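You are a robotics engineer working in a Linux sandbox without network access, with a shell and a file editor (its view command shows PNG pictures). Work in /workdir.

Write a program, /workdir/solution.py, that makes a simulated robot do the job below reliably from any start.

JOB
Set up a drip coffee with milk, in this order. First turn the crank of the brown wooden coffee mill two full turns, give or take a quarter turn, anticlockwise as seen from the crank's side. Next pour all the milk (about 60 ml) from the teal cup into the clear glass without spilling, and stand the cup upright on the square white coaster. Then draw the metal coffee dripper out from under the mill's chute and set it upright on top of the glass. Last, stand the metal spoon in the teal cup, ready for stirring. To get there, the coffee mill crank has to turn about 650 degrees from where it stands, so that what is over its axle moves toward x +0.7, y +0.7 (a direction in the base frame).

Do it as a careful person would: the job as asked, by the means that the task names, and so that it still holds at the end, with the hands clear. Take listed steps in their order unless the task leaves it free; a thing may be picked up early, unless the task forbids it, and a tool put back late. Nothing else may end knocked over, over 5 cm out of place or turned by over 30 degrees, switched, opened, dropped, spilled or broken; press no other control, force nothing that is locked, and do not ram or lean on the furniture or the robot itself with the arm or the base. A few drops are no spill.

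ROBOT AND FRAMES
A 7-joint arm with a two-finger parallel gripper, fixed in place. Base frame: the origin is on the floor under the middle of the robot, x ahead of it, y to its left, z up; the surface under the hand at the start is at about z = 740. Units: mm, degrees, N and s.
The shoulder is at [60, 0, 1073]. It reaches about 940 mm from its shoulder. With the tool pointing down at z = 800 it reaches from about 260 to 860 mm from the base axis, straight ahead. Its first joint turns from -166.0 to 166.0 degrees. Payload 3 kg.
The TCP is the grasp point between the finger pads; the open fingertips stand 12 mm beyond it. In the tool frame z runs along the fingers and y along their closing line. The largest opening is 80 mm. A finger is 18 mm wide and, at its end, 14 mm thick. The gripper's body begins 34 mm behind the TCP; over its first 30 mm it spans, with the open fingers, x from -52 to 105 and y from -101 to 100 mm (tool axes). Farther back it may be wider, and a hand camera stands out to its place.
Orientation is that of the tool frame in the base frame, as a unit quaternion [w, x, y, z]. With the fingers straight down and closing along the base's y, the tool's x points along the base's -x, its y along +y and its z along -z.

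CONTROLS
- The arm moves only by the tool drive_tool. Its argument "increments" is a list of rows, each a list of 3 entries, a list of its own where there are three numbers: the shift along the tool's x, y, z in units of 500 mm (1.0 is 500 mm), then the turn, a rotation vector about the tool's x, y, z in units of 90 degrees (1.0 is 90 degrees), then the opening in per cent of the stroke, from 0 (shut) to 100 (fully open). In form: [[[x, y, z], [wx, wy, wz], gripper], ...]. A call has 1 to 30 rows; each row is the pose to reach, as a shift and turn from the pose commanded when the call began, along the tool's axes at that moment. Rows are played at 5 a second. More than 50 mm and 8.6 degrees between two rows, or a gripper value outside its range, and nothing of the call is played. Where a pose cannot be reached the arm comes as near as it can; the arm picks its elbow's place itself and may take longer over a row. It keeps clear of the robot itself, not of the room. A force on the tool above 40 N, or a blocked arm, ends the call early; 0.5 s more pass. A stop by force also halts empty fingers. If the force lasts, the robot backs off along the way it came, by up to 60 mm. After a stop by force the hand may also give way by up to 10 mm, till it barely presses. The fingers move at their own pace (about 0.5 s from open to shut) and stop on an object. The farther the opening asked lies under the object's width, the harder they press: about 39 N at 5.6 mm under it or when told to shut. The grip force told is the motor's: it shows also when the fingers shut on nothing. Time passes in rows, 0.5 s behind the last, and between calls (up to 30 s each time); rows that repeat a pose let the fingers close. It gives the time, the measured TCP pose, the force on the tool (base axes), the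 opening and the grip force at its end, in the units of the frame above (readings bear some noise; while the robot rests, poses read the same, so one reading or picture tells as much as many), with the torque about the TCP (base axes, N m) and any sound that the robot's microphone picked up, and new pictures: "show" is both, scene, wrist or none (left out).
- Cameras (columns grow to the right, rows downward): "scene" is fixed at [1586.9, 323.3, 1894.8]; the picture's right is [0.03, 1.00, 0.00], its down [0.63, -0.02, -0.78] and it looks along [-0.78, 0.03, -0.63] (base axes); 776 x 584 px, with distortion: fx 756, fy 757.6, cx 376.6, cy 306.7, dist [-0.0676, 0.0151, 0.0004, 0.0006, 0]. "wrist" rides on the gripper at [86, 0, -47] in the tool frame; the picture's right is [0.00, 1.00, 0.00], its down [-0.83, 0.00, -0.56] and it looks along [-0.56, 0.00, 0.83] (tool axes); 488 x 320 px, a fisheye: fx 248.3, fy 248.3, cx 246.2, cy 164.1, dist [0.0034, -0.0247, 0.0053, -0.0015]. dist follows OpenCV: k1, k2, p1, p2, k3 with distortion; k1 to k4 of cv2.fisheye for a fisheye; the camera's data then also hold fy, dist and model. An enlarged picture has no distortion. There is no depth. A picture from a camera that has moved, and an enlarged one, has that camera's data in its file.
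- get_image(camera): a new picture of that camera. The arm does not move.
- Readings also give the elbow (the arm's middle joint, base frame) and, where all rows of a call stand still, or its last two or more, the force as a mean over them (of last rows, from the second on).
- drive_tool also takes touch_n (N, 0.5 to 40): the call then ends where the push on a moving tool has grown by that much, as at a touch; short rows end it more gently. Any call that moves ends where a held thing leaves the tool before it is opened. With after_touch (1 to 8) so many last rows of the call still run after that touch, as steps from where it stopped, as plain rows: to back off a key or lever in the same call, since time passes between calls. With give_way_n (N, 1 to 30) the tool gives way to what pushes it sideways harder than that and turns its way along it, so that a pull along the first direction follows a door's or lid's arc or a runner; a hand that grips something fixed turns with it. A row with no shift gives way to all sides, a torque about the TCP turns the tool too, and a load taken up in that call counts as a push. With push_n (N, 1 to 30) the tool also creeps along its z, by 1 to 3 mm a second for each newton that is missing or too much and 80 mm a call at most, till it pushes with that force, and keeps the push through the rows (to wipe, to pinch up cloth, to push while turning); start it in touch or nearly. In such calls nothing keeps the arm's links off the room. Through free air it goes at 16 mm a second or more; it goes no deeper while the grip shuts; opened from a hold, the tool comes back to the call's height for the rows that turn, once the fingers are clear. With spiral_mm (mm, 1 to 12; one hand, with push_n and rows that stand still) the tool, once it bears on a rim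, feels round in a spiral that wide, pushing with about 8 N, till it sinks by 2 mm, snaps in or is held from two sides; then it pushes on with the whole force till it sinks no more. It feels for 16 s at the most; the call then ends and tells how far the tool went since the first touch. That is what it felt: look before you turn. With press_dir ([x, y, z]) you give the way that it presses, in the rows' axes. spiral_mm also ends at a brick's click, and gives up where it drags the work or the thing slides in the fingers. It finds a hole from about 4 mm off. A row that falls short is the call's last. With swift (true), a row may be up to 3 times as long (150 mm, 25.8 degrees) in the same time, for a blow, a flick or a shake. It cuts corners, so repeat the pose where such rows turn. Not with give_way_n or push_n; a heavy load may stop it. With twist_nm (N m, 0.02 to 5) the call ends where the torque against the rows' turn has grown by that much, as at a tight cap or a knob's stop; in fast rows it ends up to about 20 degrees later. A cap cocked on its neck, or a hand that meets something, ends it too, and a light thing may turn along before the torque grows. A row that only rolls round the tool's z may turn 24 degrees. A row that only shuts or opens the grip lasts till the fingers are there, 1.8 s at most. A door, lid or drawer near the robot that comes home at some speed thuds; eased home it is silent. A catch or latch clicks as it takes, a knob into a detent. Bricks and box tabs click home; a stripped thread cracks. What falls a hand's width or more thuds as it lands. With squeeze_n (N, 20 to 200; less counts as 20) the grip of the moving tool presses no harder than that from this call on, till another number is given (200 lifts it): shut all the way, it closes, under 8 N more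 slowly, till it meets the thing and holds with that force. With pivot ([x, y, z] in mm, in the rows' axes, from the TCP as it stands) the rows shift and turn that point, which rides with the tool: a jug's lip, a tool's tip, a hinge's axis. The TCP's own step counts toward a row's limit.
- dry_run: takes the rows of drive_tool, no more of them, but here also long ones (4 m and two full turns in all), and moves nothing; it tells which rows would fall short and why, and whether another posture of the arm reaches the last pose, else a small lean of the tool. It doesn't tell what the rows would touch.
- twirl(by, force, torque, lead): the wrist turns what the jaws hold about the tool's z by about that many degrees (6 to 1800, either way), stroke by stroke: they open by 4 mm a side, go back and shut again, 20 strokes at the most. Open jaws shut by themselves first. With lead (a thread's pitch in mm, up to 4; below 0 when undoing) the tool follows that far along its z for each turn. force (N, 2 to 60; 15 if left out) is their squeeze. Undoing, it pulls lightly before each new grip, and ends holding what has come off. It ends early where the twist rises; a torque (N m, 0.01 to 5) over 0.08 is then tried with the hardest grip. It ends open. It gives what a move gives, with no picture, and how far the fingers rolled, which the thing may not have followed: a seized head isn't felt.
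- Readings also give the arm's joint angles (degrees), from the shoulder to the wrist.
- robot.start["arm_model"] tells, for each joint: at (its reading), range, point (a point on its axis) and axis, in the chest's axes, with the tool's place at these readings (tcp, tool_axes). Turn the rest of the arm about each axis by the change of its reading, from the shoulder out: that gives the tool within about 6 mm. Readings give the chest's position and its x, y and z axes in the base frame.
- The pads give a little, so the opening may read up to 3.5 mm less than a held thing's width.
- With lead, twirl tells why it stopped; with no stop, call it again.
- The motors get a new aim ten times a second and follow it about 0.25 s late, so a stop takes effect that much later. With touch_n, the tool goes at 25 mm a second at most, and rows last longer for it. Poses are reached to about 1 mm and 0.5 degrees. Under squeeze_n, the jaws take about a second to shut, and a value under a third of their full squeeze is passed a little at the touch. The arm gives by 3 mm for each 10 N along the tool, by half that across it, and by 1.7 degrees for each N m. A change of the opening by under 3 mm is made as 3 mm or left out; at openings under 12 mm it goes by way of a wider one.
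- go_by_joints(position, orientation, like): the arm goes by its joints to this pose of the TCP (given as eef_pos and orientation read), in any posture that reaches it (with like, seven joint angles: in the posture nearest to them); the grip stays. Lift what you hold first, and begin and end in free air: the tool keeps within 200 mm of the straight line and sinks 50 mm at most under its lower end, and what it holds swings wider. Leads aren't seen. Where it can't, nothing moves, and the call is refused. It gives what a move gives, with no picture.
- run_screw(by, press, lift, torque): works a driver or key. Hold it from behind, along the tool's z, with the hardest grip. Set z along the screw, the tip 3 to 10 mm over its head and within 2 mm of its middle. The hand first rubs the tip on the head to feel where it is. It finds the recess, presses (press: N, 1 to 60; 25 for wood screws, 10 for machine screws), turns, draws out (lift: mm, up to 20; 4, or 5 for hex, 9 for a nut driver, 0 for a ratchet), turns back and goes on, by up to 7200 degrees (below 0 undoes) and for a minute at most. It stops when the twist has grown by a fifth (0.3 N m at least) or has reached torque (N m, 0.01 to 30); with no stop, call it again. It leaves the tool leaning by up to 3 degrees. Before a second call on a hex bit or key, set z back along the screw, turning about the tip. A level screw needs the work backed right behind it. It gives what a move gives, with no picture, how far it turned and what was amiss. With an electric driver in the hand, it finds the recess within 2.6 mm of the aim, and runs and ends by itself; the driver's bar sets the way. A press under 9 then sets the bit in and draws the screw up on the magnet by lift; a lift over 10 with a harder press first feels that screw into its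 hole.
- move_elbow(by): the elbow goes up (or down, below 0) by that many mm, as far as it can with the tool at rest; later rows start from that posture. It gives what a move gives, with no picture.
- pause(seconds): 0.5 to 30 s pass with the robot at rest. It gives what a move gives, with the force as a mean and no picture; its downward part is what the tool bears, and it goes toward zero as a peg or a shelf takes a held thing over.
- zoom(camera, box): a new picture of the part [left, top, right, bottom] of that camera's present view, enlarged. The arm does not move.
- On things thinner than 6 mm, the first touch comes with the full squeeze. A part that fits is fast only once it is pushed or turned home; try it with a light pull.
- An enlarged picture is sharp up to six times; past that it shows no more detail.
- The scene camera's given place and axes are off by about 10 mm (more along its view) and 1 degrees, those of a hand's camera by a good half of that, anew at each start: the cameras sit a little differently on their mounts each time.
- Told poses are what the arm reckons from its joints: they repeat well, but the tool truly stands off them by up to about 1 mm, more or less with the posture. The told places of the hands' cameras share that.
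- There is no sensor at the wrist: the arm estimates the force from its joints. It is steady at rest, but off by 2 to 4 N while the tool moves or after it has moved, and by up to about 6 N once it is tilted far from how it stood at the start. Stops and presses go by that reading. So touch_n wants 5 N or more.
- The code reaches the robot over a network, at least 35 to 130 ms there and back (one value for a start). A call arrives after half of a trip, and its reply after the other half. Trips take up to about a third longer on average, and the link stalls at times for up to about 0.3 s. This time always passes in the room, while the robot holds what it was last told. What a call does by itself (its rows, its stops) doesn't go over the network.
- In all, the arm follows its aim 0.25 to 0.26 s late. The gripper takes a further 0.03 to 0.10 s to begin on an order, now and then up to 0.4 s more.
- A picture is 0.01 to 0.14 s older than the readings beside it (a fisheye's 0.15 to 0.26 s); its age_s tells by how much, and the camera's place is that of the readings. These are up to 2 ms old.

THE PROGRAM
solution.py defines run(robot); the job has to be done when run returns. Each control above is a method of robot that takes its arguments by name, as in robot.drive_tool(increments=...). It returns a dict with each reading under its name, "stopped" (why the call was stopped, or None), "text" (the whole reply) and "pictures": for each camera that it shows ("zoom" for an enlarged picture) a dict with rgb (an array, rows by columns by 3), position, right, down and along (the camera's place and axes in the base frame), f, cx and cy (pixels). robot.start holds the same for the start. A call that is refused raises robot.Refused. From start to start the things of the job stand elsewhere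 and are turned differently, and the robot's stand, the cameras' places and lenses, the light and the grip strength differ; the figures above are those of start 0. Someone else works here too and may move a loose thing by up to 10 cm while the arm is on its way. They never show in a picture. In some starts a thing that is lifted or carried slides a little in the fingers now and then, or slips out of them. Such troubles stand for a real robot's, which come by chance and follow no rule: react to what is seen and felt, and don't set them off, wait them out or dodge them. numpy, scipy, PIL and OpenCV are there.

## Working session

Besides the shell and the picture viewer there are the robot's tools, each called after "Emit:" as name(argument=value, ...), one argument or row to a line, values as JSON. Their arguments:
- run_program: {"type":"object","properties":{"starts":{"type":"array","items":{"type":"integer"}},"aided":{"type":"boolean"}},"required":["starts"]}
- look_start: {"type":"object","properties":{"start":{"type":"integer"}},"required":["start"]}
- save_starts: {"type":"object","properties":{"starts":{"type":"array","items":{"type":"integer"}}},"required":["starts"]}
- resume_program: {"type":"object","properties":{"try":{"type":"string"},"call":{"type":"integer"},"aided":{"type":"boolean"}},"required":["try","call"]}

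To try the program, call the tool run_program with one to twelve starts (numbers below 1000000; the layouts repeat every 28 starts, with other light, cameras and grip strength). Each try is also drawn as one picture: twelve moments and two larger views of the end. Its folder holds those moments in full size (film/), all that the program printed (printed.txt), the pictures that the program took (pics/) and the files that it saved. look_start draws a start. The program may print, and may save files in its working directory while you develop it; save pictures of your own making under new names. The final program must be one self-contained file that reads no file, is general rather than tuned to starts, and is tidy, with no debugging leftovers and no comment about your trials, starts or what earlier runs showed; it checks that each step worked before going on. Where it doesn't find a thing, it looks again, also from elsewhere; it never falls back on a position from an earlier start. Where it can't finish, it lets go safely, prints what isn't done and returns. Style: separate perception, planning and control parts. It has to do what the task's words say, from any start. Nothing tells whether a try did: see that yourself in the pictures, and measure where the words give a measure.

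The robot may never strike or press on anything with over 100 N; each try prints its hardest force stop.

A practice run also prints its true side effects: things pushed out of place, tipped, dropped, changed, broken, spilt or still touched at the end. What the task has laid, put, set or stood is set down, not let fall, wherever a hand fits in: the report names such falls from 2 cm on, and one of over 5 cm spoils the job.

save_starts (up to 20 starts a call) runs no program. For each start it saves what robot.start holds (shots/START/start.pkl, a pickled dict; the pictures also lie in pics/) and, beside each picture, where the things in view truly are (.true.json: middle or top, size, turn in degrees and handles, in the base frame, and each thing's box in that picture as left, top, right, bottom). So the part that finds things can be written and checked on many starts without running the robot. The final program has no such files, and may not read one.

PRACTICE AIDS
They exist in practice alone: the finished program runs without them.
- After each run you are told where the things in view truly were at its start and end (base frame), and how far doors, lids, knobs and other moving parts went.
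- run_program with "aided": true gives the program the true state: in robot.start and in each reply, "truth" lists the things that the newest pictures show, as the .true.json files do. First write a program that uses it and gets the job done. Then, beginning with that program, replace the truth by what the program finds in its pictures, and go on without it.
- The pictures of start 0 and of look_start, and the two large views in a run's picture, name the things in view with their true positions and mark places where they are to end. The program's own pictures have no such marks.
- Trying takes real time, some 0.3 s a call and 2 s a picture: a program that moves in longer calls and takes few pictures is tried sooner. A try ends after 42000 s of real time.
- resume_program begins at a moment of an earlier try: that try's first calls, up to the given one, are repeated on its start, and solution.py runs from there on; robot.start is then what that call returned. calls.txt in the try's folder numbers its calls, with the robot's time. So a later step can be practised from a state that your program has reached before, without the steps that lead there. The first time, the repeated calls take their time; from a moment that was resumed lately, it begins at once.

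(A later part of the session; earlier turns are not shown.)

```bash
cd /workdir; cat src/b2_find.py src/b3_room.py src/b4_scene.py
```

```text
# A thing is recognised by marks.  A mark is two points in the thing's frame and a weighting of
# the colours; it agrees with a picture if the first point has more of that than the second.
TEAL, GREY, BRASS = np.array([-2, 2, 0]), np.array([-2.8, 0, 2.8]), np.array([0, 3.3, -3.3])
PALE, DARK = np.array([0, 0, 2.5]), np.array([-1.4, -0.7, 0])


def ring(radius, z, count=32):
    """Points on an edge, and the way outward at each."""
    outward = heading(np.arange(count) * 360 / count)
    return outward * radius + Z * z, outward


def outline(box, eye, rounding=0, spacing=12):
    """The level edges that bound a box as an eye above sees it."""
    (x0, y0, low), (x1, y1, high) = np.add(box.low, rounding), np.subtract(box.high, rounding)
    corners = np.array([[x0, y0, 0], [x1, y0, 0], [x1, y1, 0], [x0, y1, 0], [x0, y0, 0]], float)
    points, outward = [], []
    for start, end in zip(corners, corners[1:]):
        line = np.linspace(start, end, int(np.linalg.norm(end - start) / spacing) + 2)[1:-1]
        line += Z * (low if np.cross(end - start, Z) @ (eye - start) > 0 else high)
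        outward.append(unit(np.cross(end - start, eye - line)))
        points.append(line + rounding * outward[-1])
    return np.vstack(points), np.vstack(outward)


def rod(start, end, radius, eye, count=5):
    """The two edges that a rod shows to an eye."""
    axis = np.linspace(start, end, count)
    aside = unit(np.cross(np.subtract(end, start), eye - axis))
    return np.vstack([axis + radius * aside, axis - radius * aside]), np.vstack([aside, -aside])


def across(edge, first, second, colour):
    points, outward = edge
    return np.hstack([points + first * outward, points + second * outward, np.tile(colour, (len(points), 1))])


def marks_of(name, gap, eye):
    """The gap is how far a mark's points lie from their edge: wide to search, narrow to measure."""
    def edge(line, colour, depth=10):
        return across(line, -min(gap, depth), gap, colour)

    def ridge(line, colour, width):
        return np.vstack([across(line, 0, side * (width / 2 + gap), colour) for side in (-1, 1)])

    if name == 'cup':
        parts = [edge(ring(35.2, CUP.top, 48), TEAL, 2), across(ring(31.5, CUP.top, 16), -gap, min(gap, 2), DARK),
                 across(ring(20, CUP.top - 10, 16), 10, 30, TEAL)]
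    elif name == 'glass':
        parts = [ridge(ring(34.3, GLASS.top), PALE, 2.5), ridge(ring(30, 3, 8), PALE, 2.5)]
    elif name == 'dripper':
        parts = [across(ring(29.6, DRIPPER.top), -gap, min(gap, 1.3), DARK), edge(ring(49, FLANGE.top), GREY)]
    elif name == 'coaster':
        parts = [edge(outline(COASTER, eye), PALE)]
    elif name == 'spoon':
        outward = heading(np.r_[-162:163:18])
        parts = [edge(rod([-74, 0, 9], [24, 0, 9], 4.8, 1e3 * Z, 9), GREY, 4),
                 edge((np.tile([-80, 0, 9], (3, 1)), -X), GREY),
                 edge((outward * [24.3, 17, 0] + [55, 0, 9], outward), GREY)]
    elif name == 'hopper':
        parts = [edge(ring(44.5, HOPPER.top), BRASS), across(ring(8, HOPPER.top - 25, 8), 25, 0, BRASS)]
    elif name == 'mill':
        parts = [marks_of('hopper', gap, eye), edge(rod(AXLE - 55 * X, AXLE - 72 * X, 4, eye), GREY, 4)]
        parts += [edge(outline(box, eye, rounding, 8), DARK) for box, rounding in ((MILL_BASE, 1), (MILL_HEAD, 5))]
    else:
        near, far = (np.array([x, 0, CRANK_RADIUS]) for x in (KNOB.high[0], KNOB.low[0]))
        aside = unit(np.cross(X, eye - far))
        bulge = np.sign(eye[0] - far[0]) * np.cross(aside, X)
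        end = far + 9.5 * heading(np.linspace(-40, 40, 4))[:, :2] @ [bulge, aside]
        middle, half = np.add(*CRANK_ARM) / 2, np.subtract(CRANK_ARM.high, CRANK_ARM.low) / 2
        arm = rod(middle - 26 * Z, middle + 28 * Z, np.abs(unit(np.cross(Z, eye - middle))) @ half, eye, 7)
        parts = [edge(rod(near - 6 * X, far + 4 * X, 9.5, eye, 6), DARK), across((end, -X), -gap - 3, gap + 3, DARK),
                 edge(arm, GREY, 3)]
    return np.vstack(parts)


def agreement(sightings, poses, blur):
    """How well the marks agree with their views, from -1 to 1, for each of many poses of the thing."""
    total, count = np.zeros(len(poses)), np.zeros(len(poses))
    for view, marks in sightings:
        for part in np.array_split(np.arange(len(poses)), len(poses) // 4000 + 1):
            colours = view.colours(carry(np.float32(poses[part]), np.float32(marks[:, :6]).reshape(-1, 3)), blur)
            response = np.tanh(np.einsum('pmc,mc->pm', colours[:, ::2] - colours[:, 1::2], np.float32(marks[:, 6:])))
            total[part] += np.nansum(response, 1)
            count[part] += np.isfinite(response).sum(1)
    return total / np.maximum(count + 3, 0.4 * max(len(marks) for _, marks in sightings))


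def unhidden(eye, points, things):
    """Which points the things, given as (name, pose), do not hide from the eye, or from each of many."""
    steps, sights = np.geomspace(5, 300, 22), (eye - points)[..., None, :]
    way, ahead = points[:, None] + unit(sights) * steps[:, None], steps < np.linalg.norm(sights, axis=-1)
    clear = np.ones(ahead.shape[:-1], bool)
    for name, pose in things:
        local = carry(inverse(pose), way)
        for solid in SOLIDS[name]:
            clear &= ~(ahead & (distance_to(solid, local) < -1.5)).any(-1)
    return clear


def sight(name, views, pose, gap, things=()):
    """Each view with the marks of a thing that it can show."""
    sightings = []
    for view in views:
        marks = marks_of(name, gap, carry(inverse(pose), view.eye))
        sightings.append((view, marks[unhidden(view.eye, carry(pose, (marks[:, :3] + marks[:, 3:6]) / 2), things)]))
    return [(view, marks) for view, marks in sightings if len(marks) > 3]


def refine(name, views, pose, nudges, things):
    """Climb to the pose that agrees best; nudges(size) are the small moves allowed, in the thing's frame."""
    score = 0
    for gap, sizes in ((3, (2, 1)), (1.5, (1, 0.5, 0.25))):
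        own = [(name, pose)] if name in ('mill', 'dripper') else []
        sightings = sight(name, views, pose, gap, things + own)
        if not sightings:
            return pose, 0
        for size in sizes:
            moves = np.array([np.eye(4), *nudges(size), *nudges(-size)])
            for _ in range(6):
                scores = agreement(sightings, pose @ moves, gap / 2)
                pose, score = pose @ moves[scores.argmax()], scores.max()
                if scores.argmax() == 0:
                    break
    return pose, score


def on_the_flat(turning):
    return lambda size: [shift(size * X), shift(size * Y)] + [turn(Z, size)] * turning


def search(name, views, poses, nudges, things, tries=4):
    """The best of many poses, refined, and its agreement."""
    marks = marks_of(name, 4, 1e3 * Z)
    for some, kept in ((marks[::3], len(poses) // 30 + 200), (marks, 200)):
        poses = poses[np.argsort(-agreement([(view, some) for view in views], poses, 2))[:kept]]
    found = []
    while len(poses) and len(found) < tries:
        found.append(refine(name, views, poses[0], nudges, things))
        length, angle = apart(poses, poses[0])
        poses = poses[(length > 12) | (angle > 15)]
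    return max(found, key=lambda fit: fit[1])

def wood_like(colours, wood):
    """Whether colours could be the table's, in light or shade."""
    off = colours - wood
    return (np.abs(np.diff(off, axis=-1)).max(-1) < 0.14) & (off[..., 1] > -0.7) & (off[..., 1] < 0.4)


def plane_sweep(view, others, wood):
    """For every second pixel: the point at which the other views match it best, and if it is wood."""
    rows, columns = np.indices(view.open.shape)[:, ::2, ::2]
    sights = np.float32(view.rays(np.stack([columns, rows], -1)) @ view.pose[:3, :3].T).reshape(*rows.shape, 3)
    slopes = sights / np.maximum(-sights[..., 2:], 0.15)
    own = view.colours(view.eye + 400 * sights, 1.5)
    usable = np.isfinite(own[..., 0]) & (sights[..., 2] < -0.15)
    own = np.nan_to_num(own, nan=4)
    guide = own - own.mean(-1, keepdims=True) * 0.6
    offsets = list(product(range(-4, 5, 2), repeat=2))
    kin = [np.exp(-np.abs(np.roll(guide, offset, (0, 1)) - guide).sum(-1) / 0.15) for offset in offsets]
    depths = np.r_[view.eye[2], 1 / np.linspace(1 / (view.eye[2] - TABLE), 1 / 150, 72)]
    costs = []
    for depth in depths:
        misfits = []
        for other in others:
            off = other.colours(np.float32(view.eye + slopes * depth), 1.5) - own
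            unseen = np.isnan(off[..., 0])
            off[unseen] = 0
            misfit = np.abs(off - 0.7 * cv2.blur(off.mean(-1), (7, 7))[..., None]).sum(-1)
            misfits.append(cv2.blur(np.where(unseen, np.float32(0.5), np.minimum(misfit, 0.7)), (3, 3)))
        cost = np.tensordot(np.float32([0.4, 0.4, 0.2]), np.sort(misfits, 0)[:3], 1)
        costs.append(sum(weight * np.roll(cost, offset, (0, 1)) for weight, offset in zip(kin, offsets)) / sum(kin))
    costs, wooden = np.array(costs), wood_like(own, wood)
    costs[:2] -= 0.03       # floor and table are likelier than anything between
    costs[1] -= 0.1 * wooden
    depth = np.where(usable & (costs.min(0) < 0.4), depths[costs.argmin(0)], np.nan)
    return np.dstack([view.eye + slopes * depth[..., None], wooden])


def surface_points(views, wood):
    """Points from the table up on which more views agree than see past them, and which are wood."""
    clouds = []
    for view in views:
        middle = view.eye + 450 * view.pose[:3, 2]
        alike = sorted(views, key=lambda other: np.linalg.norm(other.eye + 450 * other.pose[:3, 2] - middle))
        clouds.append(plane_sweep(view, alike[1:7], wood))
    points = np.concatenate([cloud[cloud[..., 2] > TABLE - 1] for cloud in clouds])
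    agree, differ = np.zeros((2, len(points)))
    for view, cloud in zip(views, clouds):
        column, row = np.int32(np.round(view.project(points[:, :3]).clip(-9, 9999) / 2)).T
        inside = (column >= 0) & (column < cloud.shape[1]) & (row >= 0) & (row < cloud.shape[0])
        beyond = np.where(inside, points[:, 2] - cloud[row * inside, column * inside, 2], np.nan)
        agree += np.abs(beyond) < 10
        differ += beyond > 30
    points = points[(agree >= 2) & (agree > differ + 1)]
    return points[:, :3], points[:, 3] > 0


def true_tops(tops, views):
    """A plain, brightly coloured thing gives the sweep little to match: it goes on up as far as its hue does."""
    def hues(points):
        return np.ma.masked_invalid(np.diff([view.colours(points[None], 2)[0] for view in views], axis=-1))
    own = np.ma.median(hues(tops), 0).filled(0)
    growing = np.abs(own).max(1) > 0.8
    for _ in range(32):
        unlike = np.abs(hues(tops + 6 * Z) - own).max(-1) > 0.45
        growing &= unlike.mean(0).filled(0) < 0.4
        tops = tops + np.outer(growing, 6 * Z)
    return tops


class Room:
    """Maps of the bare table and of what else stands about."""
    CELL, SIZE = 6.0, np.array([220, 220, 85])

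    def __init__(self, middle, points, wooden):
        self.corner = np.float32([*(middle[:2] - self.CELL * self.SIZE[:2] / 2), TABLE])
        inside = (np.abs(points[:, :2] - middle[:2]) < self.CELL * (self.SIZE[:2] / 2 - 1)).all(1)
        self.points, wooden = points[inside], wooden[inside]
        wood = self.tally(self.points[wooden & (self.points[:, 2] < TABLE + 3)])
        other = self.tally(self.points[~wooden & (self.points[:, 2] < TABLE + 15)])
        patches, _ = ndimage.label(ndimage.binary_opening(ndimage.binary_closing(wood > other / 4), iterations=2))
        self.bare = patches == 1 + np.bincount(patches.ravel(), minlength=2)[1:].argmax()
        self.near_table = ndimage.distance_transform_edt(~self.bare) * self.CELL < 60
        self.flat_things = self.near_table & ndimage.binary_dilation(other > wood / 2)
        self.gaps = self.footings = None

    def cells(self, points):
        cells = np.int32((points - self.corner) / self.CELL + 0.5).clip(0, self.SIZE - 1)
        return cells[..., 0], cells[..., 1], cells[..., 2]

    def tally(self, points):
        counts = np.zeros(self.SIZE[:2])
        np.add.at(counts, self.cells(points)[:2], 1)
        return counts

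    def leave_out(self, things, views):
        """The things of the job, given as (name, pose), have shapes of their own and are no clutter."""
        points = self.points[self.points[:, 2] > TABLE + 8]
        ground = self.corner + self.CELL * np.moveaxis(np.indices((*self.SIZE[:2], 1)), 0, -1)[:, :, 0]
        for name, pose in things:
            for solid in SOLIDS[name]:
                local = carry(inverse(pose), points)
                points = points[np.minimum(distance_to(solid, local), distance_to(solid, local - 20 * Z)) > 16]
                self.bare |= distance_to(solid, carry(inverse(pose), ground)) < (36 if name in ('cup', 'glass') else 14)
        counts = np.zeros(self.SIZE, np.float32)
        np.add.at(counts, self.cells(points), 1)
        sure = (counts > 0) & (ndimage.uniform_filter(counts, 3) * 27 > 5.5)
        clumps = sure * ndimage.label(ndimage.maximum_filter(sure, 5))[0]
        sure &= np.bincount(clumps.ravel())[clumps] > 60
        heights = (sure * self.CELL * np.arange(self.SIZE[2])).max(2)
        if (heights > 110).any():
            sure[self.cells(true_tops((ground + heights[..., None] * Z)[heights > 110], views))] = True
        # The camera sees little of what rises behind a tall thing, so that is taken as filled.
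        tall = self.corner + self.CELL * np.argwhere(sure)
        tall = tall[tall[:, 2] > TABLE + 215]
        for step in range(30, 200, 15):
            sure[self.cells(tall + step * (unit(tall * [1, 1, 0]) + 1.3 * Z))] = True
        filled = np.logical_or.accumulate(sure[..., ::-1], axis=2)[..., ::-1]
        filled[0, 0, 0] = True
        self.gaps = np.float32(ndimage.distance_transform_edt(~filled) * self.CELL)
        self.footings = ndimage.distance_transform_edt(ndimage.binary_closing(self.bare) & ~filled[..., 0]) * self.CELL

    def gap(self, points):
        """Distance to the clutter."""
        return self.gaps[self.cells(points)]

    def footing(self, points):
        """Distance to the nearest place that is not bare table."""
        return self.footings[self.cells(points)[:2]]


class Scene:
    """Where everything is, as far as the pictures tell."""
    SURE = {'hopper': 0.4, 'mill': 0.6, 'knob': 0.27, 'cup': 0.52, 'glass': 0.42, 'dripper': 0.44, 'coaster': 0.6,
            'spoon': 0.52}      # the agreement from which a thing counts as seen
    SEARCH = {'coaster': (6, range(0, 90, 10)), 'spoon': (5, range(0, 360, 6))}

    def __init__(self, first_view):
        self.first_view, self.mount = first_view, np.eye(4)
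        self.at, self.seen = {}, set()      # seen: found in a picture since it was last handled
        self.room = self.wood = None

    def top(self, name):
        solid = SOLIDS[name][0]
        return carry(self.at[name], Z * (solid.top if isinstance(solid, Drum) else solid.high[2]))

    def stands_on(self, name, other, tolerance):
        return {name, other} <= self.seen and np.linalg.norm(self.at[name][:3, 3] - self.top(other)) < tolerance

    def opaque(self, *without):
        return [(name, pose) for name, pose in self.at.items() if name not in (*without, 'glass')]

    def support(self, name, points):
        """Height of what a thing would stand on, at each of the points."""
        heights = np.full(len(points), TABLE)
        for other in {'cup': ['coaster'], 'dripper': ['coaster', 'mill', 'glass']}.get(name, []):
            if other in self.at:
                top = self.top(other)[2]
                local = carry(inverse(self.at[other]), points * [1, 1, 0] + Z * (top - 1))
                heights[distance_to(SOLIDS[other][0], local) < 0] = top
        return heights

    def window(self, tool, target, radius):
        """The part of the wrist picture that shows a ball round the target, if that is worth enlarging."""
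        view = self.first_view
        target = carry(view.tool @ inverse(tool), target)
        half = view.focal[0] * np.arctan(radius / np.linalg.norm(target - view.eye))
        if half > 140:
            return None
        middle = np.clip(view.project(target), half, np.array(view.open.shape[::-1]) - 1 - half)
        return [int(edge) for edge in (*(middle - half), *(middle + half))]

    # ---- single things ---------------------------------------------------------------

    def look(self, name, views, middle, radius, where=None):
        """The best fit for a thing upright within the radius, and its agreement."""
        step, azimuths = self.SEARCH.get(name, (4, [bearing(self.at.get(name, np.eye(4))[:3, 0])]))
        spots = disc(middle, radius, step)
        if where is not None and where[self.room.cells(spots)[:2]].any():
            spots = spots[where[self.room.cells(spots)[:2]]]
        spots[:, 2] = self.support(name, spots)
        things = self.opaque(name, *(['mill', 'crank'] if name == 'hopper' else []))
        return search(name, views, upright(spots, azimuths), on_the_flat(name in self.SEARCH), things)

    def find(self, name, views, radius):
        """Update a thing's place, if it is seen within the radius; a fit at its old place needs less agreement."""
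        fits = [self.look(name, views, self.at[name][:3, 3], within, self.room.near_table) for within in (6, radius)]
        stayed = [displacement(name, pose, self.at[name]) < 8 for pose, _ in fits]
        (pose, score), stayed = max(zip(fits, stayed), key=lambda option: option[0][1] * (1.2 if option[1] else 1))
        if score < self.SURE[name] * (0.7 if stayed else 1):
            return False
        self.at[name] = pose
        self.seen.add(name)
        return True

    def rate(self, part, views, pose, gap, mill):
        """Agreement of the mill or its knob at a pose."""
        sightings = sight(part, views, pose, gap, self.opaque('mill', 'crank') + [('mill', mill)])
        return agreement(sightings, pose[None], gap / 2)[0] if sightings else 0

    def best_crank(self, views, mill, angles, gap):
        return max((self.rate('knob', views, crank_pose(mill, angle), gap, mill), angle) for angle in angles)

    def find_mill(self, views, radius, swing):
        """Update the mill's place, if it is seen within the radius and the swing; tells its crank's angle.

        The mill looks much the same turned by quarters, so the knob decides between them.
        """
        hopper, score = self.look('hopper', views, self.at['mill'][:3, 3], radius)
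        if score < self.SURE['hopper']:
            return None
        fits, azimuths = [], bearing(self.at['mill'][:3, 0]) + np.arange(-swing, swing, 5)
        for quarter in np.array_split(upright(hopper[None, :3, 3], azimuths), swing // 45):
            mill = max(quarter, key=lambda pose: self.rate('mill', views, pose, 4, pose))
            mill, score = refine('mill', views, np.float64(mill), on_the_flat(True), self.opaque('mill', 'crank'))
            about = self.best_crank(views, mill, range(0, 360, 6), 3)[1]
            knob_score, angle = self.best_crank(views, mill, range(about - 39, about + 40, 3), 1.5)
            fits.append((score + knob_score, angle, mill))
        score, angle, mill = max(fits, key=lambda fit: fit[0])
        if score < self.SURE['mill']:
            return None
        self.at['mill'] = mill
        return self.find_crank(views, angle)

    def find_crank(self, views, about):
        """The crank's angle, if its knob is seen near the angle given."""
        score, angle = self.best_crank(views, self.at['mill'], about + np.arange(-20, 21), 1.5)
        if score < self.SURE['knob']:
            return None
        self.at['crank'] = crank_pose(self.at['mill'], angle)
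        return angle

    def shows_milk(self, name, views):
        """Whether the bottom of the cup or the glass, seen through its mouth, is paler than wood."""
        floor, top, palest = disc(8 * Z, 20, 4), SOLIDS[name][0].top, []
        for view in views:
            eye = carry(inverse(self.at[name]), view.eye)
            mouth = floor + (eye - floor) * (top - 8) / (eye[2] - 8)
            colours = view.colours(carry(self.at[name], floor)[None], 1)[0]
            palest += list(colours[(np.hypot(mouth[:, 0], mouth[:, 1]) < 28) & np.isfinite(colours[:, 0])].min(1))
        if len(palest) < 15:
            raise Trouble(f'the bottom of the {name} is not to be seen')
        return np.percentile(palest, 70) > self.wood.min() + 0.35

    def shows_cup(self, view):
        """Whether a view from beside the rim has teal where the cup should be."""
        colours = view.colours(carry(self.at['cup'], ring(22, CUP.top - 10)[0])[None], 1)[0]
        return (colours @ TEAL > 0.3).sum() > (colours @ TEAL <= 0.3).sum()

    def left_at_cup(self, name):
        return name not in self.seen and np.linalg.norm((self.at[name] - self.at['cup'])[:2, 3]) < 70

    def shows_spoon_in_cup(self, views, earlier_views):
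        """Whether the handle leans out over the rim: a bar darker than both its sides that was not there before."""
        poses = np.array([self.at['cup'] @ turn(Z, azimuth) @ shift([29, 0, CUP.top]) @ turn(Y, lean)
                          for azimuth in range(0, 360, 3) for lean in range(8, 37, 4)])
        axis = carry(poses, np.outer(np.arange(4, 41, 4), Z))

        def darkness(view):
            aside = 9 * unit(np.cross(poses[:, None, :3, 2], view.eye - axis))
            left, middle, right = (view.colours(axis + side * aside, 1)[..., 0] for side in (-1, 0, 1))
            return np.nan_to_num(np.tanh(4 * (np.minimum(left, right) - middle))).mean(1)
        now, before = (np.mean([darkness(view) for view in some], 0) for some in (views, earlier_views))
        return (now - np.maximum(before, 0)).max() > 0.4

    @staticmethod
    def grip_on(name, view, grip):
        """How a held thing sits in the fingers, if plainly otherwise than before: a spoon swings, others slide."""
        def swing(angle):
            return shift(grip[:3, 3]) @ turn(Y, angle) @ shift(-grip[:3, 3])

        def nudges(size):
            return [shift(size * Y / 2)] + ([swing(size)] if name == 'spoon' else [shift(size * X), shift(size * Z)])
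        if name == 'spoon':
            moves = [swing(angle) for angle in range(-10, 41)]
        else:
            moves = [shift(slide) for slide in product(range(-10, 11, 2), [0], range(-30, 7, 2))]
        before = view.tool @ inverse(grip)
        pose, score = search(name, [view], before @ np.array(moves), nudges, [], 3)
        if score < 0.35:
            return grip
        then, now = agreement(sight(name, [view], pose, 2), np.array([before, pose]), 1)
        return inverse(pose) @ view.tool if then < now * (0.6 + displacement(name, before, pose) / 70) else grip

    # ---- the whole table -------------------------------------------------------------

    def sketch(self, views, middle):
        """Find how the camera sits, and first places of the tall things; tells whether all were seen."""
        self.at, self.room, self.mount = {}, None, calibrate(views)
        for view in (self.first_view, *views):
            view.remount(self.mount)
        for name, look in (('mill', 'hopper'), ('cup', 'cup'), ('glass', 'glass')):
            pose, score = self.look(look, views, middle, 1000)
            if score < 0.7 * self.SURE[look]:
                return False
            self.at[name] = pose
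        return True

    def survey(self, views):
        """After a sketch, find the other things and map the room; tells whether all were seen."""
        around = np.concatenate([carry(self.at[name], ring(70, 0)[0]) for name in ('cup', 'glass')])[None]
        self.wood = np.nanmedian(np.concatenate([view.colours(around, 3)[0] for view in views]), 0)
        middle = np.mean([self.at[name][:3, 3] for name in ('mill', 'cup', 'glass')], 0)
        room = self.room = Room(middle, *surface_points(views, self.wood))
        if self.find_mill(views, 20, 180) is not None:
            self.at['dripper'] = self.at['mill'] @ shift(UNDER_CHUTE)
        for name in ('coaster', 'spoon'):
            pose, score = self.look(name, views, middle, 700, room.flat_things)
            if score > 0.7 * self.SURE[name]:
                self.at[name] = pose
        room.leave_out(self.at.items(), views)
        self.seen = set(self.at)
        return len(self.at) == len(SOLIDS)
```

```bash
cd /workdir; sed -n 1,270p src/c_plan.py
```

```text
# ======================================================================================
# Planning
# ======================================================================================

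HOVER = TABLE + 390     # height from which the arm may change its posture freely
LIFTS = (125, 235)      # heights at which a thing is carried: over the cup, or over the mill
OVER = 22.0             # height over its place from which a thing is set down
TOO_COSTLY = 70.0       # a route that costs more comes too near things or the arm's limits
OPEN = 80.0
OPENING = {'cup': OPEN, 'dripper': OPEN, 'spoon': 32.0, 'knob': 36.0}
WIDTH = {'cup': 68, 'dripper': 62, 'spoon': 10, 'knob': 20}

# The knob is fixed to the crank and the mill is loose, so the hand either rolls along with the
# knob (pinch) or lets it turn between the fingers.  Rolls are about the axle, at the stroke's
# start and end; the lean is toward the mill.  They keep the hand and its camera off the mill.
Stroke = namedtuple('Stroke', 'start end rolls lean pinch')
STROKES = [Stroke(0, 45, (72, 27), 25, True), Stroke(45, 70, (68, 43), 32, True),
           Stroke(70, 90, (63, 43), 32, True), Stroke(90, 110, (60, 40), 32, True),
           Stroke(110, 185, (48, 54), 34, False), Stroke(185, 230, (60, 15), 28, True),
           Stroke(230, 295, (75, 10), 22, True), Stroke(295, 360, (50, 50), 20, False)]

Route = namedtuple('Route', 'cost grip pose joints legs side grasp')


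class Kinematics:
    """The arm's geometry, for many postures at a time."""

    def __init__(self, start):
        model = start['arm_model']
        axes, origin = np.array(start['chest axes']).T, np.array(start['chest position'])
        self.rest, self.limits = np.array(model['at']), np.array(model['range'])
        self.points = np.array(model['point']) @ axes.T + origin
        self.axes = unit(np.array(model['axis']) @ axes.T)
        self.skews = [np.cross(np.eye(3), axis) for axis in self.axes]
        self.tcp = axes @ model['tcp'] + origin
        self.tool_axes = Rotation.from_matrix(axes @ np.array(model['tool_axes']).T).as_matrix()
        self.shoulder = self.points[0]

    def forward(self, joints):
        """Place and axes of the tool, and each joint's place and axis."""
        axes, offset = np.tile(np.eye(3), (len(joints), 1, 1)), np.zeros((len(joints), 3))
        places, directions = [], []
        for j, skew in enumerate(self.skews):
            places.append(axes @ self.points[j] + offset)
            directions.append(axes @ self.axes[j])
            angle = np.radians(joints[:, j] - self.rest[j])[:, None, None]
            axes = axes @ (np.eye(3) + np.sin(angle) * skew + (1 - np.cos(angle)) * (skew @ skew))
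            offset = places[-1] - axes @ self.points[j]
        return axes @ self.tcp + offset, axes @ self.tool_axes, np.stack(places, 1), np.stack(directions, 1)

    def poses(self, joints):
        poses = np.tile(np.eye(4), (len(joints), 1, 1))
        poses[:, :3, 3], poses[:, :3, :3] = self.forward(joints)[:2]
        return poses

    def forearm_balls(self, joints):
        """From the wrist to the elbow; toward the wrist the forearm bulges to one side."""
        _, _, places, directions = self.forward(joints)
        spans = np.stack([places[:, 3] - places[:, 5], -directions[:, 4], directions[:, 5]], 1)
        table = np.array([(share, 0, 0, 60) for share in np.linspace(0, 1, 5)]
                         + [(0, 0, 82, 52), (0, 55, 92, 34), (0, 110, 85, 34), (0, 160, 45, 48)])
        return np.dstack([places[:, 5, None] + table[:, :3] @ spans, np.tile(table[:, 3], (len(joints), 1))])

    def follow(self, poses, joints, rounds=4, relax=0):
        """Least joint motion toward the poses, as the arm moves; relaxing also shuns joint limits."""
        middle, half = self.limits.mean(1), np.diff(self.limits)[:, 0] / 2
        for i in range(relax + rounds):
            tcp, axes, places, directions = self.forward(joints)
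            error = np.c_[(poses[:, :3, 3] - tcp) / 400,
                          Rotation.from_matrix(poses[:, :3, :3] @ np.swapaxes(axes, 1, 2)).as_rotvec()]
            slope = np.concatenate([np.cross(directions, tcp[:, None] - places) / 400, directions], 2)
            slope_t = np.swapaxes(slope, 1, 2)
            ease = np.zeros((len(joints), 7, 1))
            if i < relax:
                ease[..., 0] = -0.3 * ((joints - middle) / half) ** 5
                ease[:, 2, 0] -= 0.15 * np.radians(joints[:, 2])
            pull = np.linalg.solve(slope_t @ slope + 3e-4 * np.eye(6), error[..., None] - slope_t @ ease)
            change = np.degrees(ease + slope @ pull)[..., 0]
            joints = np.clip(joints + change / np.maximum(1, np.abs(change).max(1, keepdims=True) / 25), *self.limits.T)
        return joints, 400 * np.linalg.norm(error, axis=1)

    def strain(self, joints):
        """Cost of postures near a joint's limit, stretched, bent back or with the elbow aside."""
        room = np.minimum(joints - self.limits[:, 0], self.limits[:, 1] - joints)
        near = np.maximum(0, 1 - room / [45, 20, 60, 12, 20, 20, 20])
        awkward = np.c_[50 - joints[:, 3], -37 - joints[:, 1], np.abs(joints[:, 2]) - 55]
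        return 5 * (near ** 2).sum(1) + ((np.maximum(0, awkward) / [12, 6, 12]) ** 2).sum(1)

    def postures(self, pose):
        """A few unlike postures that reach the pose."""
        seeds = np.array([[bearing(pose[:3, 3] - self.shoulder) + side, 15, -side, 115, forearm, 75, wrist]
                          for side in (-25, 25) for forearm in (-120, 0, 120) for wrist in (-160, -45, 70)])
        joints, error = self.follow(np.tile(pose, (len(seeds), 1, 1)), seeds, rounds=6, relax=24)
        found = []
        for i in np.argsort(self.strain(joints) + np.abs(joints[:, 2]) / 100):
            if error[i] < 1 and all(np.abs(joints[i] - other).max() > 40 for other in found):
                found.append(joints[i])
        return found[:3]


class Planner:
    """Chooses grips and ways by trying many, leg by leg, against the arm's reach and the room."""

    def __init__(self, kinematics, scene):
        self.kinematics, self.scene = kinematics, scene

    def outward(self, point):
        return bearing(point - self.kinematics.shoulder)

    def gap(self, spheres, name):
        local = carry(np.float32(inverse(self.scene.at[name])), spheres[..., :3])
        return np.min([(distance_to(solid, local) - spheres[..., 3]).min(-1) for solid in SOLIDS[name]], 0)

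    def leeway(self, spots, name):
        """Distance from spots on the table to the things other than the one named."""
        spheres = np.insert(spots + 2 * Z, 3, 0, axis=-1)[..., None, :]
        return np.min([self.gap(spheres, other) for other in self.scene.at if other != name], 0)

    def footing(self, spots, name):
        return np.minimum(self.scene.room.footing(spots), self.leeway(spots, name))

    def crowding(self, spheres, without):
        """Cost of coming near anything, for n ways with their balls at (n, m, 4)."""
        spheres = np.float32(spheres)
        centres, radii = spheres[..., :3], spheres[..., 3]
        gaps = np.array([(centres[..., 2] - TABLE - radii).min(1)]
                        + [self.gap(spheres, name) for name in self.scene.at if name not in without])
        cost = (4 * np.maximum(0, 1 - gaps / 20) ** 2 + 20 * np.maximum(0, 1 - gaps / 4) ** 2).sum(0)
        loose = (self.scene.room.gap(centres) - radii).min(1) if self.scene.room else np.inf
        return cost + 6 * np.clip(1 - loose / 30, 0, 3) ** 2 + np.where(gaps.min(0) < -1, np.inf, 0)

    def extend(self, routes, ways, opening=OPEN, held=None, without=(), side=False, keep=16):
        """Add a leg to each route in every way that ways(route) yields, and keep the best.

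        A side leg is a way out from the route's present pose, which the route does not go on from.
        """
        options = [(route, list(way), penalty) for route in routes for way, penalty in ways(route)]
        if not options:
            return []
        paths = resample(np.array([[route.pose] + way for route, way, _ in options]), 35, 12)
        joints = np.array([route.joints for route, _, _ in options])
        costs = np.array([route.cost + penalty for route, _, penalty in options], float)
        strain, forearms = np.zeros(len(options)), []
        for poses in np.swapaxes(paths, 0, 1):
            after, error = self.kinematics.follow(poses, joints)
            stride = np.abs(after - joints).max(1)
            costs += np.where(error > 2, np.inf, stride / 150 + np.maximum(0, stride - 20) / 4)
            joints, strain = after, np.maximum(strain, self.kinematics.strain(after))
            forearms.append(self.kinematics.forearm_balls(after))
        forearms = np.stack(forearms, 1)
        costs += strain
        load = thing_balls(held) if held else np.zeros((0, 4))
        grips = np.array([[route.grip] for route, _, _ in options])
        starts = np.array([[route.pose] for route, _, _ in options])
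        # Only near a leg's ends and down at the table may the hand come close to things.
        away = np.min([apart(paths, starts)[0], apart(paths, paths[:, -1:])[0], paths[..., 2, 3] - TABLE - 15], 0)
        berths = np.clip(away / 10, 0, 7)
        for chunk in np.array_split(np.flatnonzero(np.isfinite(costs)), len(options) // 64 + 1):
            if len(chunk):
                hand = moved(paths[chunk], hand_balls(opening))
                hand[..., 3] += berths[chunk, :, None]
                loads = moved(paths[chunk] @ inverse(grips[chunk]), load)
                if held:        # best carried over the table
                    costs[chunk] += 8 * (self.scene.room.footing(loads[..., :3]) == 0).mean((1, 2))
                spheres = np.concatenate([hand, loads, forearms[chunk, :, :1]], 2)
                costs[chunk] += self.cramping(spheres.reshape(len(chunk), -1, 4))
                spheres = np.concatenate([spheres, forearms[chunk] + [0, 0, 0, 6]], 2)
                costs[chunk] += self.crowding(spheres.reshape(len(chunk), -1, 4), (*without, held))
        best = {}
        for i in np.argsort(costs):
            if not np.isfinite(costs[i]) or len(best) == keep:
                break
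            route, way, _ = options[i]
            if side:
                route = route._replace(cost=costs[i], side=(way, joints[i]))
            else:
                route = route._replace(cost=costs[i], pose=way[-1], joints=joints[i], legs=route.legs + [way])
            best.setdefault((route.pose.round(1).tobytes(), tuple(np.round(route.joints[[2, 4, 6]] / 90))), route)
        return list(best.values())

    def cramping(self, spheres):
        """Cost of coming near the arm's own column."""
        offset = spheres[..., :3] - self.kinematics.shoulder
        offset[..., 2] = np.maximum(offset[..., 2] - 30, 0)
        gap = (np.linalg.norm(offset, axis=-1) - spheres[..., 3]).min(1) - 90
        return 10 * np.maximum(0, 1 - gap / 40) ** 2

    # ---- legs that all things share --------------------------------------------------

    @staticmethod
    def first(routes, purpose):
        if not routes or routes[0].cost > TOO_COSTLY:
            raise NoWay(f'no clear way to {purpose}')
        return routes[0]

    def reach(self, name, grasps, back):
        """Routes that begin at the grasps (pose of the thing, grip, penalty), each with its way in."""
        routes = [Route(penalty, grip, thing @ grip, joints, [], None, thing @ grip) for thing, grip, penalty in grasps
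                  for joints in self.kinematics.postures(thing @ grip)]
        return self.extend(routes, lambda route: self.ways_up(route.pose @ shift(-back * Z)), OPENING[name],
                           without=[name], side=True, keep=24)

    @staticmethod
    def ways_up(low):
        """Ways between a low pose and the hovering height, straight or stepping aside first."""
        azimuth, pitch = aim(low)
        asides = [(0, 0, 0), (0, 0, 20), (40, 0, 0), (20, -35, 20), (35, -70, 0), (35, -70, 30), (60, -140, 0)]
        for swing, aside, back in asides + [(-swing, -aside, back) for swing, aside, back in asides if swing]:
            beside = low[:3, 3] + aside * heading(azimuth + 90) - back * heading(azimuth)
            swung = standing(beside, swing) @ shift(-low[:3, 3]) @ low
            for steeper in {0, np.clip(pitch, 60, 120) - pitch}:
                above = shift(Z * max(0, HOVER - low[2, 3])) @ swung @ turn(Y, -steeper)
                yield [low, swung if aside or back else low, above], abs(swing) / 80 + np.hypot(aside, back) / 70

    def touched(self, route, opening):
        """The things that the hand is at already."""
        return [name for name in self.scene.at if self.gap(moved(route.pose, hand_balls(opening)), name) < 0]

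    def back_off(self, routes, opening):
        """The empty hand out of whatever it is at, best the way that it came."""
        def ways(route):
            for up, back, penalty in ((12, 60, 0), (0, 50, 1), (35, 35, 2), (60, 0, 4)):
                yield [shift(up * Z) @ route.pose @ shift(-back * Z)], penalty
        return self.extend(routes, ways, opening, without=self.touched(routes[0], opening))

    def rise(self, routes, opening):
        """From wherever the empty hand is to the hovering height, in many more ways."""
        def ways(route):
            yield from self.ways_up(route.pose)
            pitch = aim(route.pose)[1]
            for first, swing, steeper in product((30, 120), (0, -50, 50), {0, np.clip(pitch, 60, 120) - pitch}):
                for aside in [0 * Z, *(130 * heading(np.arange(0, 360, 45)))]:
                    spot = route.pose[:3, 3] * [1, 1, 0] + aside + Z * max(HOVER - 50, route.pose[2, 3])
                    above = standing(spot, swing) @ shift(-route.pose[:3, 3]) @ route.pose @ turn(Y, -steeper)
                    yield [route.pose, shift(first * Z) @ route.pose, above], 0.5 + abs(swing) / 80 + any(aside)
        return self.extend(routes, ways, opening, without=self.touched(routes[0], opening), side=True, keep=1)

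    def sweep(self, start, end):
        """Cost of going from one posture to another by the joints."""
        postures = np.linspace(start, end, 20)
        hand = moved(self.kinematics.poses(postures), hand_balls(OPEN)).reshape(1, -1, 4)
        forearm = self.kinematics.forearm_balls(postures).reshape(1, -1, 4)
        return (self.crowding(np.hstack([hand, forearm]), ()) + self.cramping(hand))[0]

    def detour(self, start, end):
        """Poses and postures between two postures, folded up high and round the column."""
        azimuths = [self.outward(pose[:3, 3]) for pose in self.kinematics.poses(np.array([start, end]))]
        folded = [[azimuth, -15, 0, 120, 0, 70, np.clip(joints[6], -120, 60)]
                  for azimuth, joints in zip(azimuths, (start, end))]
        postures = np.linspace(*folded, int(abs(azimuths[1] - azimuths[0]) / 60) + 2)
        return list(zip(self.kinematics.poses(postures), postures))

    def viewpoints(self, target, distance, swing, elevation, screens):
        """High poses and postures from which the wrist camera sees a target past the screens; the likest first."""
        aside, steeper, flipped = np.array(list(product(range(-80, 81, 20), range(-24, 37, 6), (0, 1)))).T
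        azimuths = self.outward(target) + swing + aside + 180 * flipped
        slopes = np.where(flipped, 180 - elevation - steeper, elevation + steeper)
        sights = heading(azimuths) * np.cos(np.radians(slopes))[:, None] - Z * np.sin(np.radians(slopes))[:, None]
        shown = unhidden(target - distance * sights[:, None], target + ring(30, 0, 12)[0], screens).mean(1)
        for i in np.argsort(np.abs(aside) / 20 + np.abs(steeper) / 6 + 2.5 * flipped - 16 * shown):
            eye = target - distance * sights[i]
            pose = tool_pose(eye, azimuths[i] + 180, 180 - slopes[i] - CAMERA_TILT) @ shift(-CAMERA_PLACE)
            pose = shift(sights[i] * max(0, HOVER - 60 - pose[2, 3]) / sights[i, 2]) @ pose
            for joints in self.kinematics.postures(pose)[:1]:
                if self.kinematics.strain(joints[None])[0] + self.sweep(joints, joints) < 1.5:
                    yield pose, joints

    def take_round(self, name):
        """Take the cup or the dripper from the side and above, just under its rim."""
        spot, top = self.scene.at[name][:3, 3], SOLIDS[name][0].top
```

```bash
cd /workdir; sed -n 270,510p src/c_plan.py
```

```text
        spot, top = self.scene.at[name][:3, 3], SOLIDS[name][0].top
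        grasps = [(standing(spot, self.outward(spot) + swing), tool_pose([-short, 0, top - 15], 0, pitch),
                   abs(swing) / 100 + penalty)
                  for swing in range(-100, 101, 20) for pitch, short, penalty in ((52, 3, 0), (40, 6, 1), (66, 0, 0.5))]
        return self.lift(self.reach(name, grasps, 75), name)

    def lift(self, routes, name, height=25):
        def ways(route):
            for back in (0, 20, 40):
                yield [shift(height * Z - back * heading(aim(route.pose)[0])) @ route.pose], back / 20
        return self.extend(routes, ways, WIDTH[name], name, keep=30)

    @staticmethod
    def transfers(route, goals, lifts):
        """Ways for the held thing from where it is to each goal (pose, penalty): up, across, down."""
        thing = route.pose @ inverse(route.grip)
        for goal, penalty in goals:
            for lift in lifts:
                height = max(thing[2, 3], goal[2, 3], TABLE + lift)
                way = [shift(Z * (height - end[2, 3])) @ end for end in (thing, goal)] + [goal]
                yield [pose @ route.grip for pose in way], penalty + lift / 100

    @staticmethod
    def facing(route, point, azimuth):
        """Upright pose of the held thing at the point, with the fingers toward the azimuth."""
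        return standing(point, azimuth - aim(route.grip)[0])

    def bring(self, routes, name, to):
        """To high up and just short of another thing, which the wrist camera then sees past the held one."""
        spot = self.scene.top(to) * [1, 1, 0] + Z * (TABLE + LIFTS[0])

        def ways(route):
            goals = [(self.facing(route, spot - 110 * heading(azimuth), azimuth), 0)
                     for azimuth in self.outward(spot) + np.arange(-150, 151, 25)]
            return self.transfers(route, goals, LIFTS)
        return self.extend(routes, ways, WIDTH[name], name, keep=70)

    def set_on(self, routes, name, on):
        """Legs: to where the other thing is seen from afar; from near by; to just over it; down and away."""
        spot = self.scene.top(on)

        def nearer(route):
            azimuth = aim(route.pose)[0]
            goals = [(self.facing(route, spot - 60 * heading(azimuth + swing) + height * Z, azimuth + swing),
                      abs(swing) / 100 + height / 60) for swing in (0, -25, 25) for height in (30, 120)]
            return self.transfers(route, goals, (0,))

        def over(route):
            return self.transfers(route, [(self.facing(route, spot + OVER * Z, aim(route.pose)[0]), 0)], (0,))
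        routes = self.extend(self.bring(routes, name, on), nearer, WIDTH[name], name, keep=70)
        return self.leave(self.extend(routes, over, WIDTH[name], name), name, on)

    def leave(self, routes, name, *others, sink=OVER, keep=16):
        def ways(route):
            down = shift(-sink * Z) @ route.pose
            yield [down, shift(15 * Z) @ down @ shift(-50 * Z)], 0
        return self.extend(routes, ways, OPENING[name], without=[name, *others], keep=keep)

    def put_aside(self, routes, name):
        """Legs: to over bare table near by; down and away."""
        under = (routes[0].pose @ inverse(routes[0].grip))[:3, 3] * [1, 1, 0] + TABLE * Z
        spots = disc(under, 300, 35)
        spots = spots[self.footing(spots, name) > {'spoon': 85, 'dripper': 60, 'cup': 50}[name]]

        def ways(route):
            azimuth = aim(route.pose)[0]
            goals = [(self.facing(route, spot + OVER * Z, azimuth + swing), np.linalg.norm(spot - under) / 150)
                     for spot in spots for swing in (0, -45, 45)]
            return self.transfers(route, goals, LIFTS[:1])
        return self.leave(self.extend(routes, ways, WIDTH[name], name), name)

    def foresee(self, routes, name, sequel):
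        """Of routes that put a thing aside, the one after which the sequel goes best."""
        now, tried, rated = self.scene.at[name], [], []
        for route in routes:
            place = route.legs[-1][0] @ inverse(route.grip)
            if any(displacement(name, place, other) < 24 for other in tried):
                continue
            if len(tried) == 14 or (rated and route.cost + 5 > min(other.cost for other in rated)):
                break
            tried.append(place)
            self.scene.at[name] = place
            rated += [route._replace(cost=risen.cost + after.cost)
                      for risen in self.rise([route], OPENING[name]) for after in sequel()[:1]]
        self.scene.at[name] = now
        return sorted(rated, key=lambda route: route.cost)

    # ---- the crank -----------------------------------------------------------------

    def strokes(self, start, end):
        """Poses of each stroke from one crank angle to another, and whether it pinches the knob."""
        mill = self.scene.at['mill']
        while start < end:
            stroke = next(stroke for stroke in STROKES if stroke.start <= start % 360 < stroke.end)
            offset = start - start % 360
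            stop = min(end, offset + stroke.end)
            poses = []
            for angle in np.linspace(start, stop, int((stop - start) / 5) + 2):
                roll = np.interp(angle - offset, [stroke.start, stroke.end], stroke.rolls)
                knob = carry(crank_pose(np.eye(4), angle), np.array([KNOB.low[0] + 10, 0, CRANK_RADIUS]))
                poses.append(mill @ shift(knob) @ turn(X, roll) @ tool_pose([0, 0, 0], 0, 90 - stroke.lean) @ shift(-Z))
            yield poses, stroke.pinch, stop
            start = stop

    def off_knob(self, pose):
        """The pose drawn back square to the axle."""
        axle = self.scene.at['mill'][:3, 0]
        return shift(-70 * unit(pose[:3, 2] - axle * (axle @ pose[:3, 2]))) @ pose

    def take_knob(self, angle):
        """Routes onto the knob, from postures that can also make a whole turn."""
        poses = [pose for stroke, _, _ in self.strokes(angle, angle + 360) for pose in (stroke[0], stroke[-1])]
        routes = [Route(0, np.eye(4), poses[0], joints, [], None, poses[0])
                  for joints in self.kinematics.postures(poses[0])]
        routes = self.extend(routes, lambda route: self.ways_up(self.off_knob(route.pose)), OPENING['knob'],
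                             without=['crank'], side=True)
        return self.extend(routes, lambda route: [(poses, 0)], OPENING['knob'], without=['crank', 'mill'])

    # ---- the cup -------------------------------------------------------------------

    def pour(self, routes):
        """Legs: to near the glass; to the brink, with the lip over it; on about the lip till the cup is empty."""
        mouth = self.scene.top('glass')
        taper = np.degrees(np.arctan2(CUP.top_radius - CUP.bottom_radius, CUP.top))

        def tipped(route, azimuth, off, tilt):
            height = max(12, 8 + 28 * np.tan(np.radians(90 - taper - tilt)))
            spin = turn(Z, aim(route.pose)[0] - aim(route.grip)[0] - azimuth)
            return (standing(mouth, azimuth) @ shift([-8, off, height]) @ turn(Y, tilt)
                    @ shift([-CUP.top_radius, 0, -CUP.top]) @ spin @ route.grip)

        def ways(route):
            for aside, off in product((0, -18, 18, -36, 36), (0, -9, 9)):
                way = [tipped(route, aim(route.pose)[0] + aside, off, tilt) for tilt in (40, 50, 60, 70, 80, 92, 105)]
                yield way, abs(aside) / 40 + abs(off) / 8
        return [route._replace(legs=route.legs[:-1] + [route.legs[-1][:1], route.legs[-1][1:]])
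                for route in self.extend(self.bring(routes, 'cup', 'glass'), ways, WIDTH['cup'], 'cup')]

    # ---- the dripper ---------------------------------------------------------------

    def sheltered(self):
        """Whether the dripper stands under the mill's head."""
        local = carry(inverse(self.scene.at['mill']), self.scene.at['dripper'][:3, 3])
        return distance_to(MILL_HEAD, local * [1, 1, 0] + Z * MILL_HEAD.low[2]) < DRIPPER.top_radius + 10

    def take_sheltered_dripper(self):
        """With level fingers from the mill's front: the camera passes the head, the hand the flange."""
        spot, inward = self.scene.at['dripper'][:3, 3], bearing(self.scene.at['mill'][:3, 1])
        grasps = [(standing(spot, inward + swing), tool_pose([-short, 0, DRIPPER.top - low], 0, pitch), (short - 8) / 2)
                  for swing in range(-30, 31, 10) for pitch, short, low in ((5, 9, 5), (5, 14, 7), (5, 19, 7))]
        ease_off = shift(10 * Z - 3 * heading(inward))
        return self.extend(self.reach('dripper', grasps, 50), lambda route: [([ease_off @ route.pose], 0)],
                           WIDTH['dripper'], without=['dripper'], keep=8)

    def draw_out(self, routes):
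        """Legs: out from under the head to over bare table; down and away."""
        mill = self.scene.at['mill']
        spots = carry(mill, np.array(list(product(range(-150, 181, 30), (-128, -120, -100, -75, -50, -25), [0.0]))))
        footing, leeway = self.scene.room.footing(spots), self.leeway(spots, 'dripper') - FLANGE.top_radius
        penalties = (np.maximum(0, 50 - footing) / 8 + np.maximum(0, 16 - leeway) / 2
                     + np.linalg.norm(spots - self.scene.at['glass'][:3, 3], axis=1) / 80)

        def ways(route):
            out = shift(-15 * mill[:3, 1]) @ route.pose
            for i, swing in product(np.flatnonzero((footing > 22) & (leeway > 4)), (0, -20, 20, -40, 40)):
                goal = self.facing(route, spots[i] + OVER * Z, aim(route.pose)[0] + swing)
                yield [out, goal @ route.grip], penalties[i]
        routes = self.leave(self.extend(routes, ways, WIDTH['dripper'], 'dripper', keep=120), 'dripper', keep=120)
        return self.foresee(routes, 'dripper', lambda: self.set_on(self.take_round('dripper'), 'dripper', 'glass'))

    # ---- the spoon -----------------------------------------------------------------

    @staticmethod
    def spoon_grip(along, azimuth, pitch):
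        """The fingertips end just over the table."""
        height = 2 + 12 * np.sin(np.radians(pitch)) + 9 * abs(np.cos(np.radians(pitch)))
        return tool_pose([along, 0, height], azimuth, pitch)

    def take_spoon(self, options):
        """Each option is (along, azimuth, pitch, penalty); a part that is off the table may hang lower."""
        spoon = self.scene.at['spoon']
        grasps = [(spoon, self.spoon_grip(along, azimuth, pitch),
                   penalty + 40 * (self.scene.room.footing(carry(spoon, along * X)) == 0))
                  for along, azimuth, pitch, penalty in options]
        return self.lift(self.reach('spoon', grasps, 70), 'spoon')

    def take_spoon_by_end(self):
        """The fingers point toward the bowl, so that they still point down when the bowl does."""
        slants = ((0, 52, 0), (0, 64, 0.5), (0, 76, 1.5), (0, 88, 2.5), (180, 105, 3), (180, 92, 3))
        return self.take_spoon((along, azimuth, pitch, abs(along + 56) / 10 + penalty)
                               for along in (-66, -56, -46) for azimuth, pitch, penalty in slants)

    def take_spoon_anyhow(self):
        return self.take_spoon((along, azimuth, pitch, abs(along) / 100)
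                               for along, azimuth, pitch in product((-66, -40, -15, 15), (0, 180), (52, 70, 90)))

    def park_spoon(self, routes):
        """Legs: to over bare table where the hand has room to take the handle's end; down and away."""
        middle = self.scene.at['spoon'][:3, 3]
        places = np.array([standing([middle[0] + x, middle[1] + y, TABLE], azimuth) for x in range(-300, 301, 25)
                           for y in range(-300, 301, 25) for azimuth in range(0, 360, 20)])
        footing = self.footing(carry(places, np.outer(np.linspace(-70, 70, 6), X)), 'spoon').min(1)
        places, footing = places[footing > 20], footing[footing > 20]
        grip = shift(OVER * Z) @ self.spoon_grip(-56, 0, 52)
        spheres = np.vstack([moved(self.spoon_grip(-56, 0, 52), hand_balls(OPENING['spoon'])[FINGER_BALLS:]),
                             moved(grip, hand_balls(OPENING['spoon'])), thing_balls('spoon') + [0, 0, OVER, 10]])
        spheres = moved(places, spheres)
        length, angle = apart(places, self.scene.at['spoon'])
        costs = self.crowding(spheres, ['spoon']) + self.cramping(spheres) + (length + angle) / 300 + 100 / footing
        goals = []
        for i in np.argsort(costs):
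            if len(goals) == 40 or not np.isfinite(costs[i]):
                break
            place = shift(OVER * Z) @ places[i]
            if all(length > 45 or angle > 30 for length, angle in (apart(place, other) for other, _ in goals)):
                goals.append((place, (costs[i] - costs.min()) / 2))
        routes = self.extend(routes[:10], lambda route: self.transfers(route, goals, (0, 185)),
                             WIDTH['spoon'], 'spoon', keep=150)
        routes = self.leave(routes, 'spoon', keep=150)
        return self.foresee(routes, 'spoon', lambda: self.stand_spoon(self.take_spoon_by_end()))

    def stand_spoon(self, routes):
        """Legs: still level, to high beside the cup; bowl down, to just over it; into it and away."""
        mouth = self.scene.top('cup')

        def beside(route):
            goals = [(standing(mouth + 130 * Z, azimuth) @ shift([-15, aside, 0]), 0)
                     for azimuth in self.outward(mouth) + np.arange(-165, 166, 30) for aside in (-75, 75)]
            return self.transfers(route, goals, (0,))

        def over(route):
            azimuth = aim(route.pose)[0] - aim(route.grip)[0]
            for swing in (0, -25, 25):
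                tip = standing(mouth + OVER * Z, azimuth + swing) @ shift(4 * X) @ turn(Y, 77)
                yield [tip @ shift([-BOWL.high[0], 0, -5]) @ route.grip], abs(swing) / 100
        routes = self.extend(routes, beside, WIDTH['spoon'], 'spoon', keep=40)
        return self.leave(self.extend(routes, over, WIDTH['spoon'], 'spoon'), 'spoon', sink=CUP.top + OVER - 4)
```

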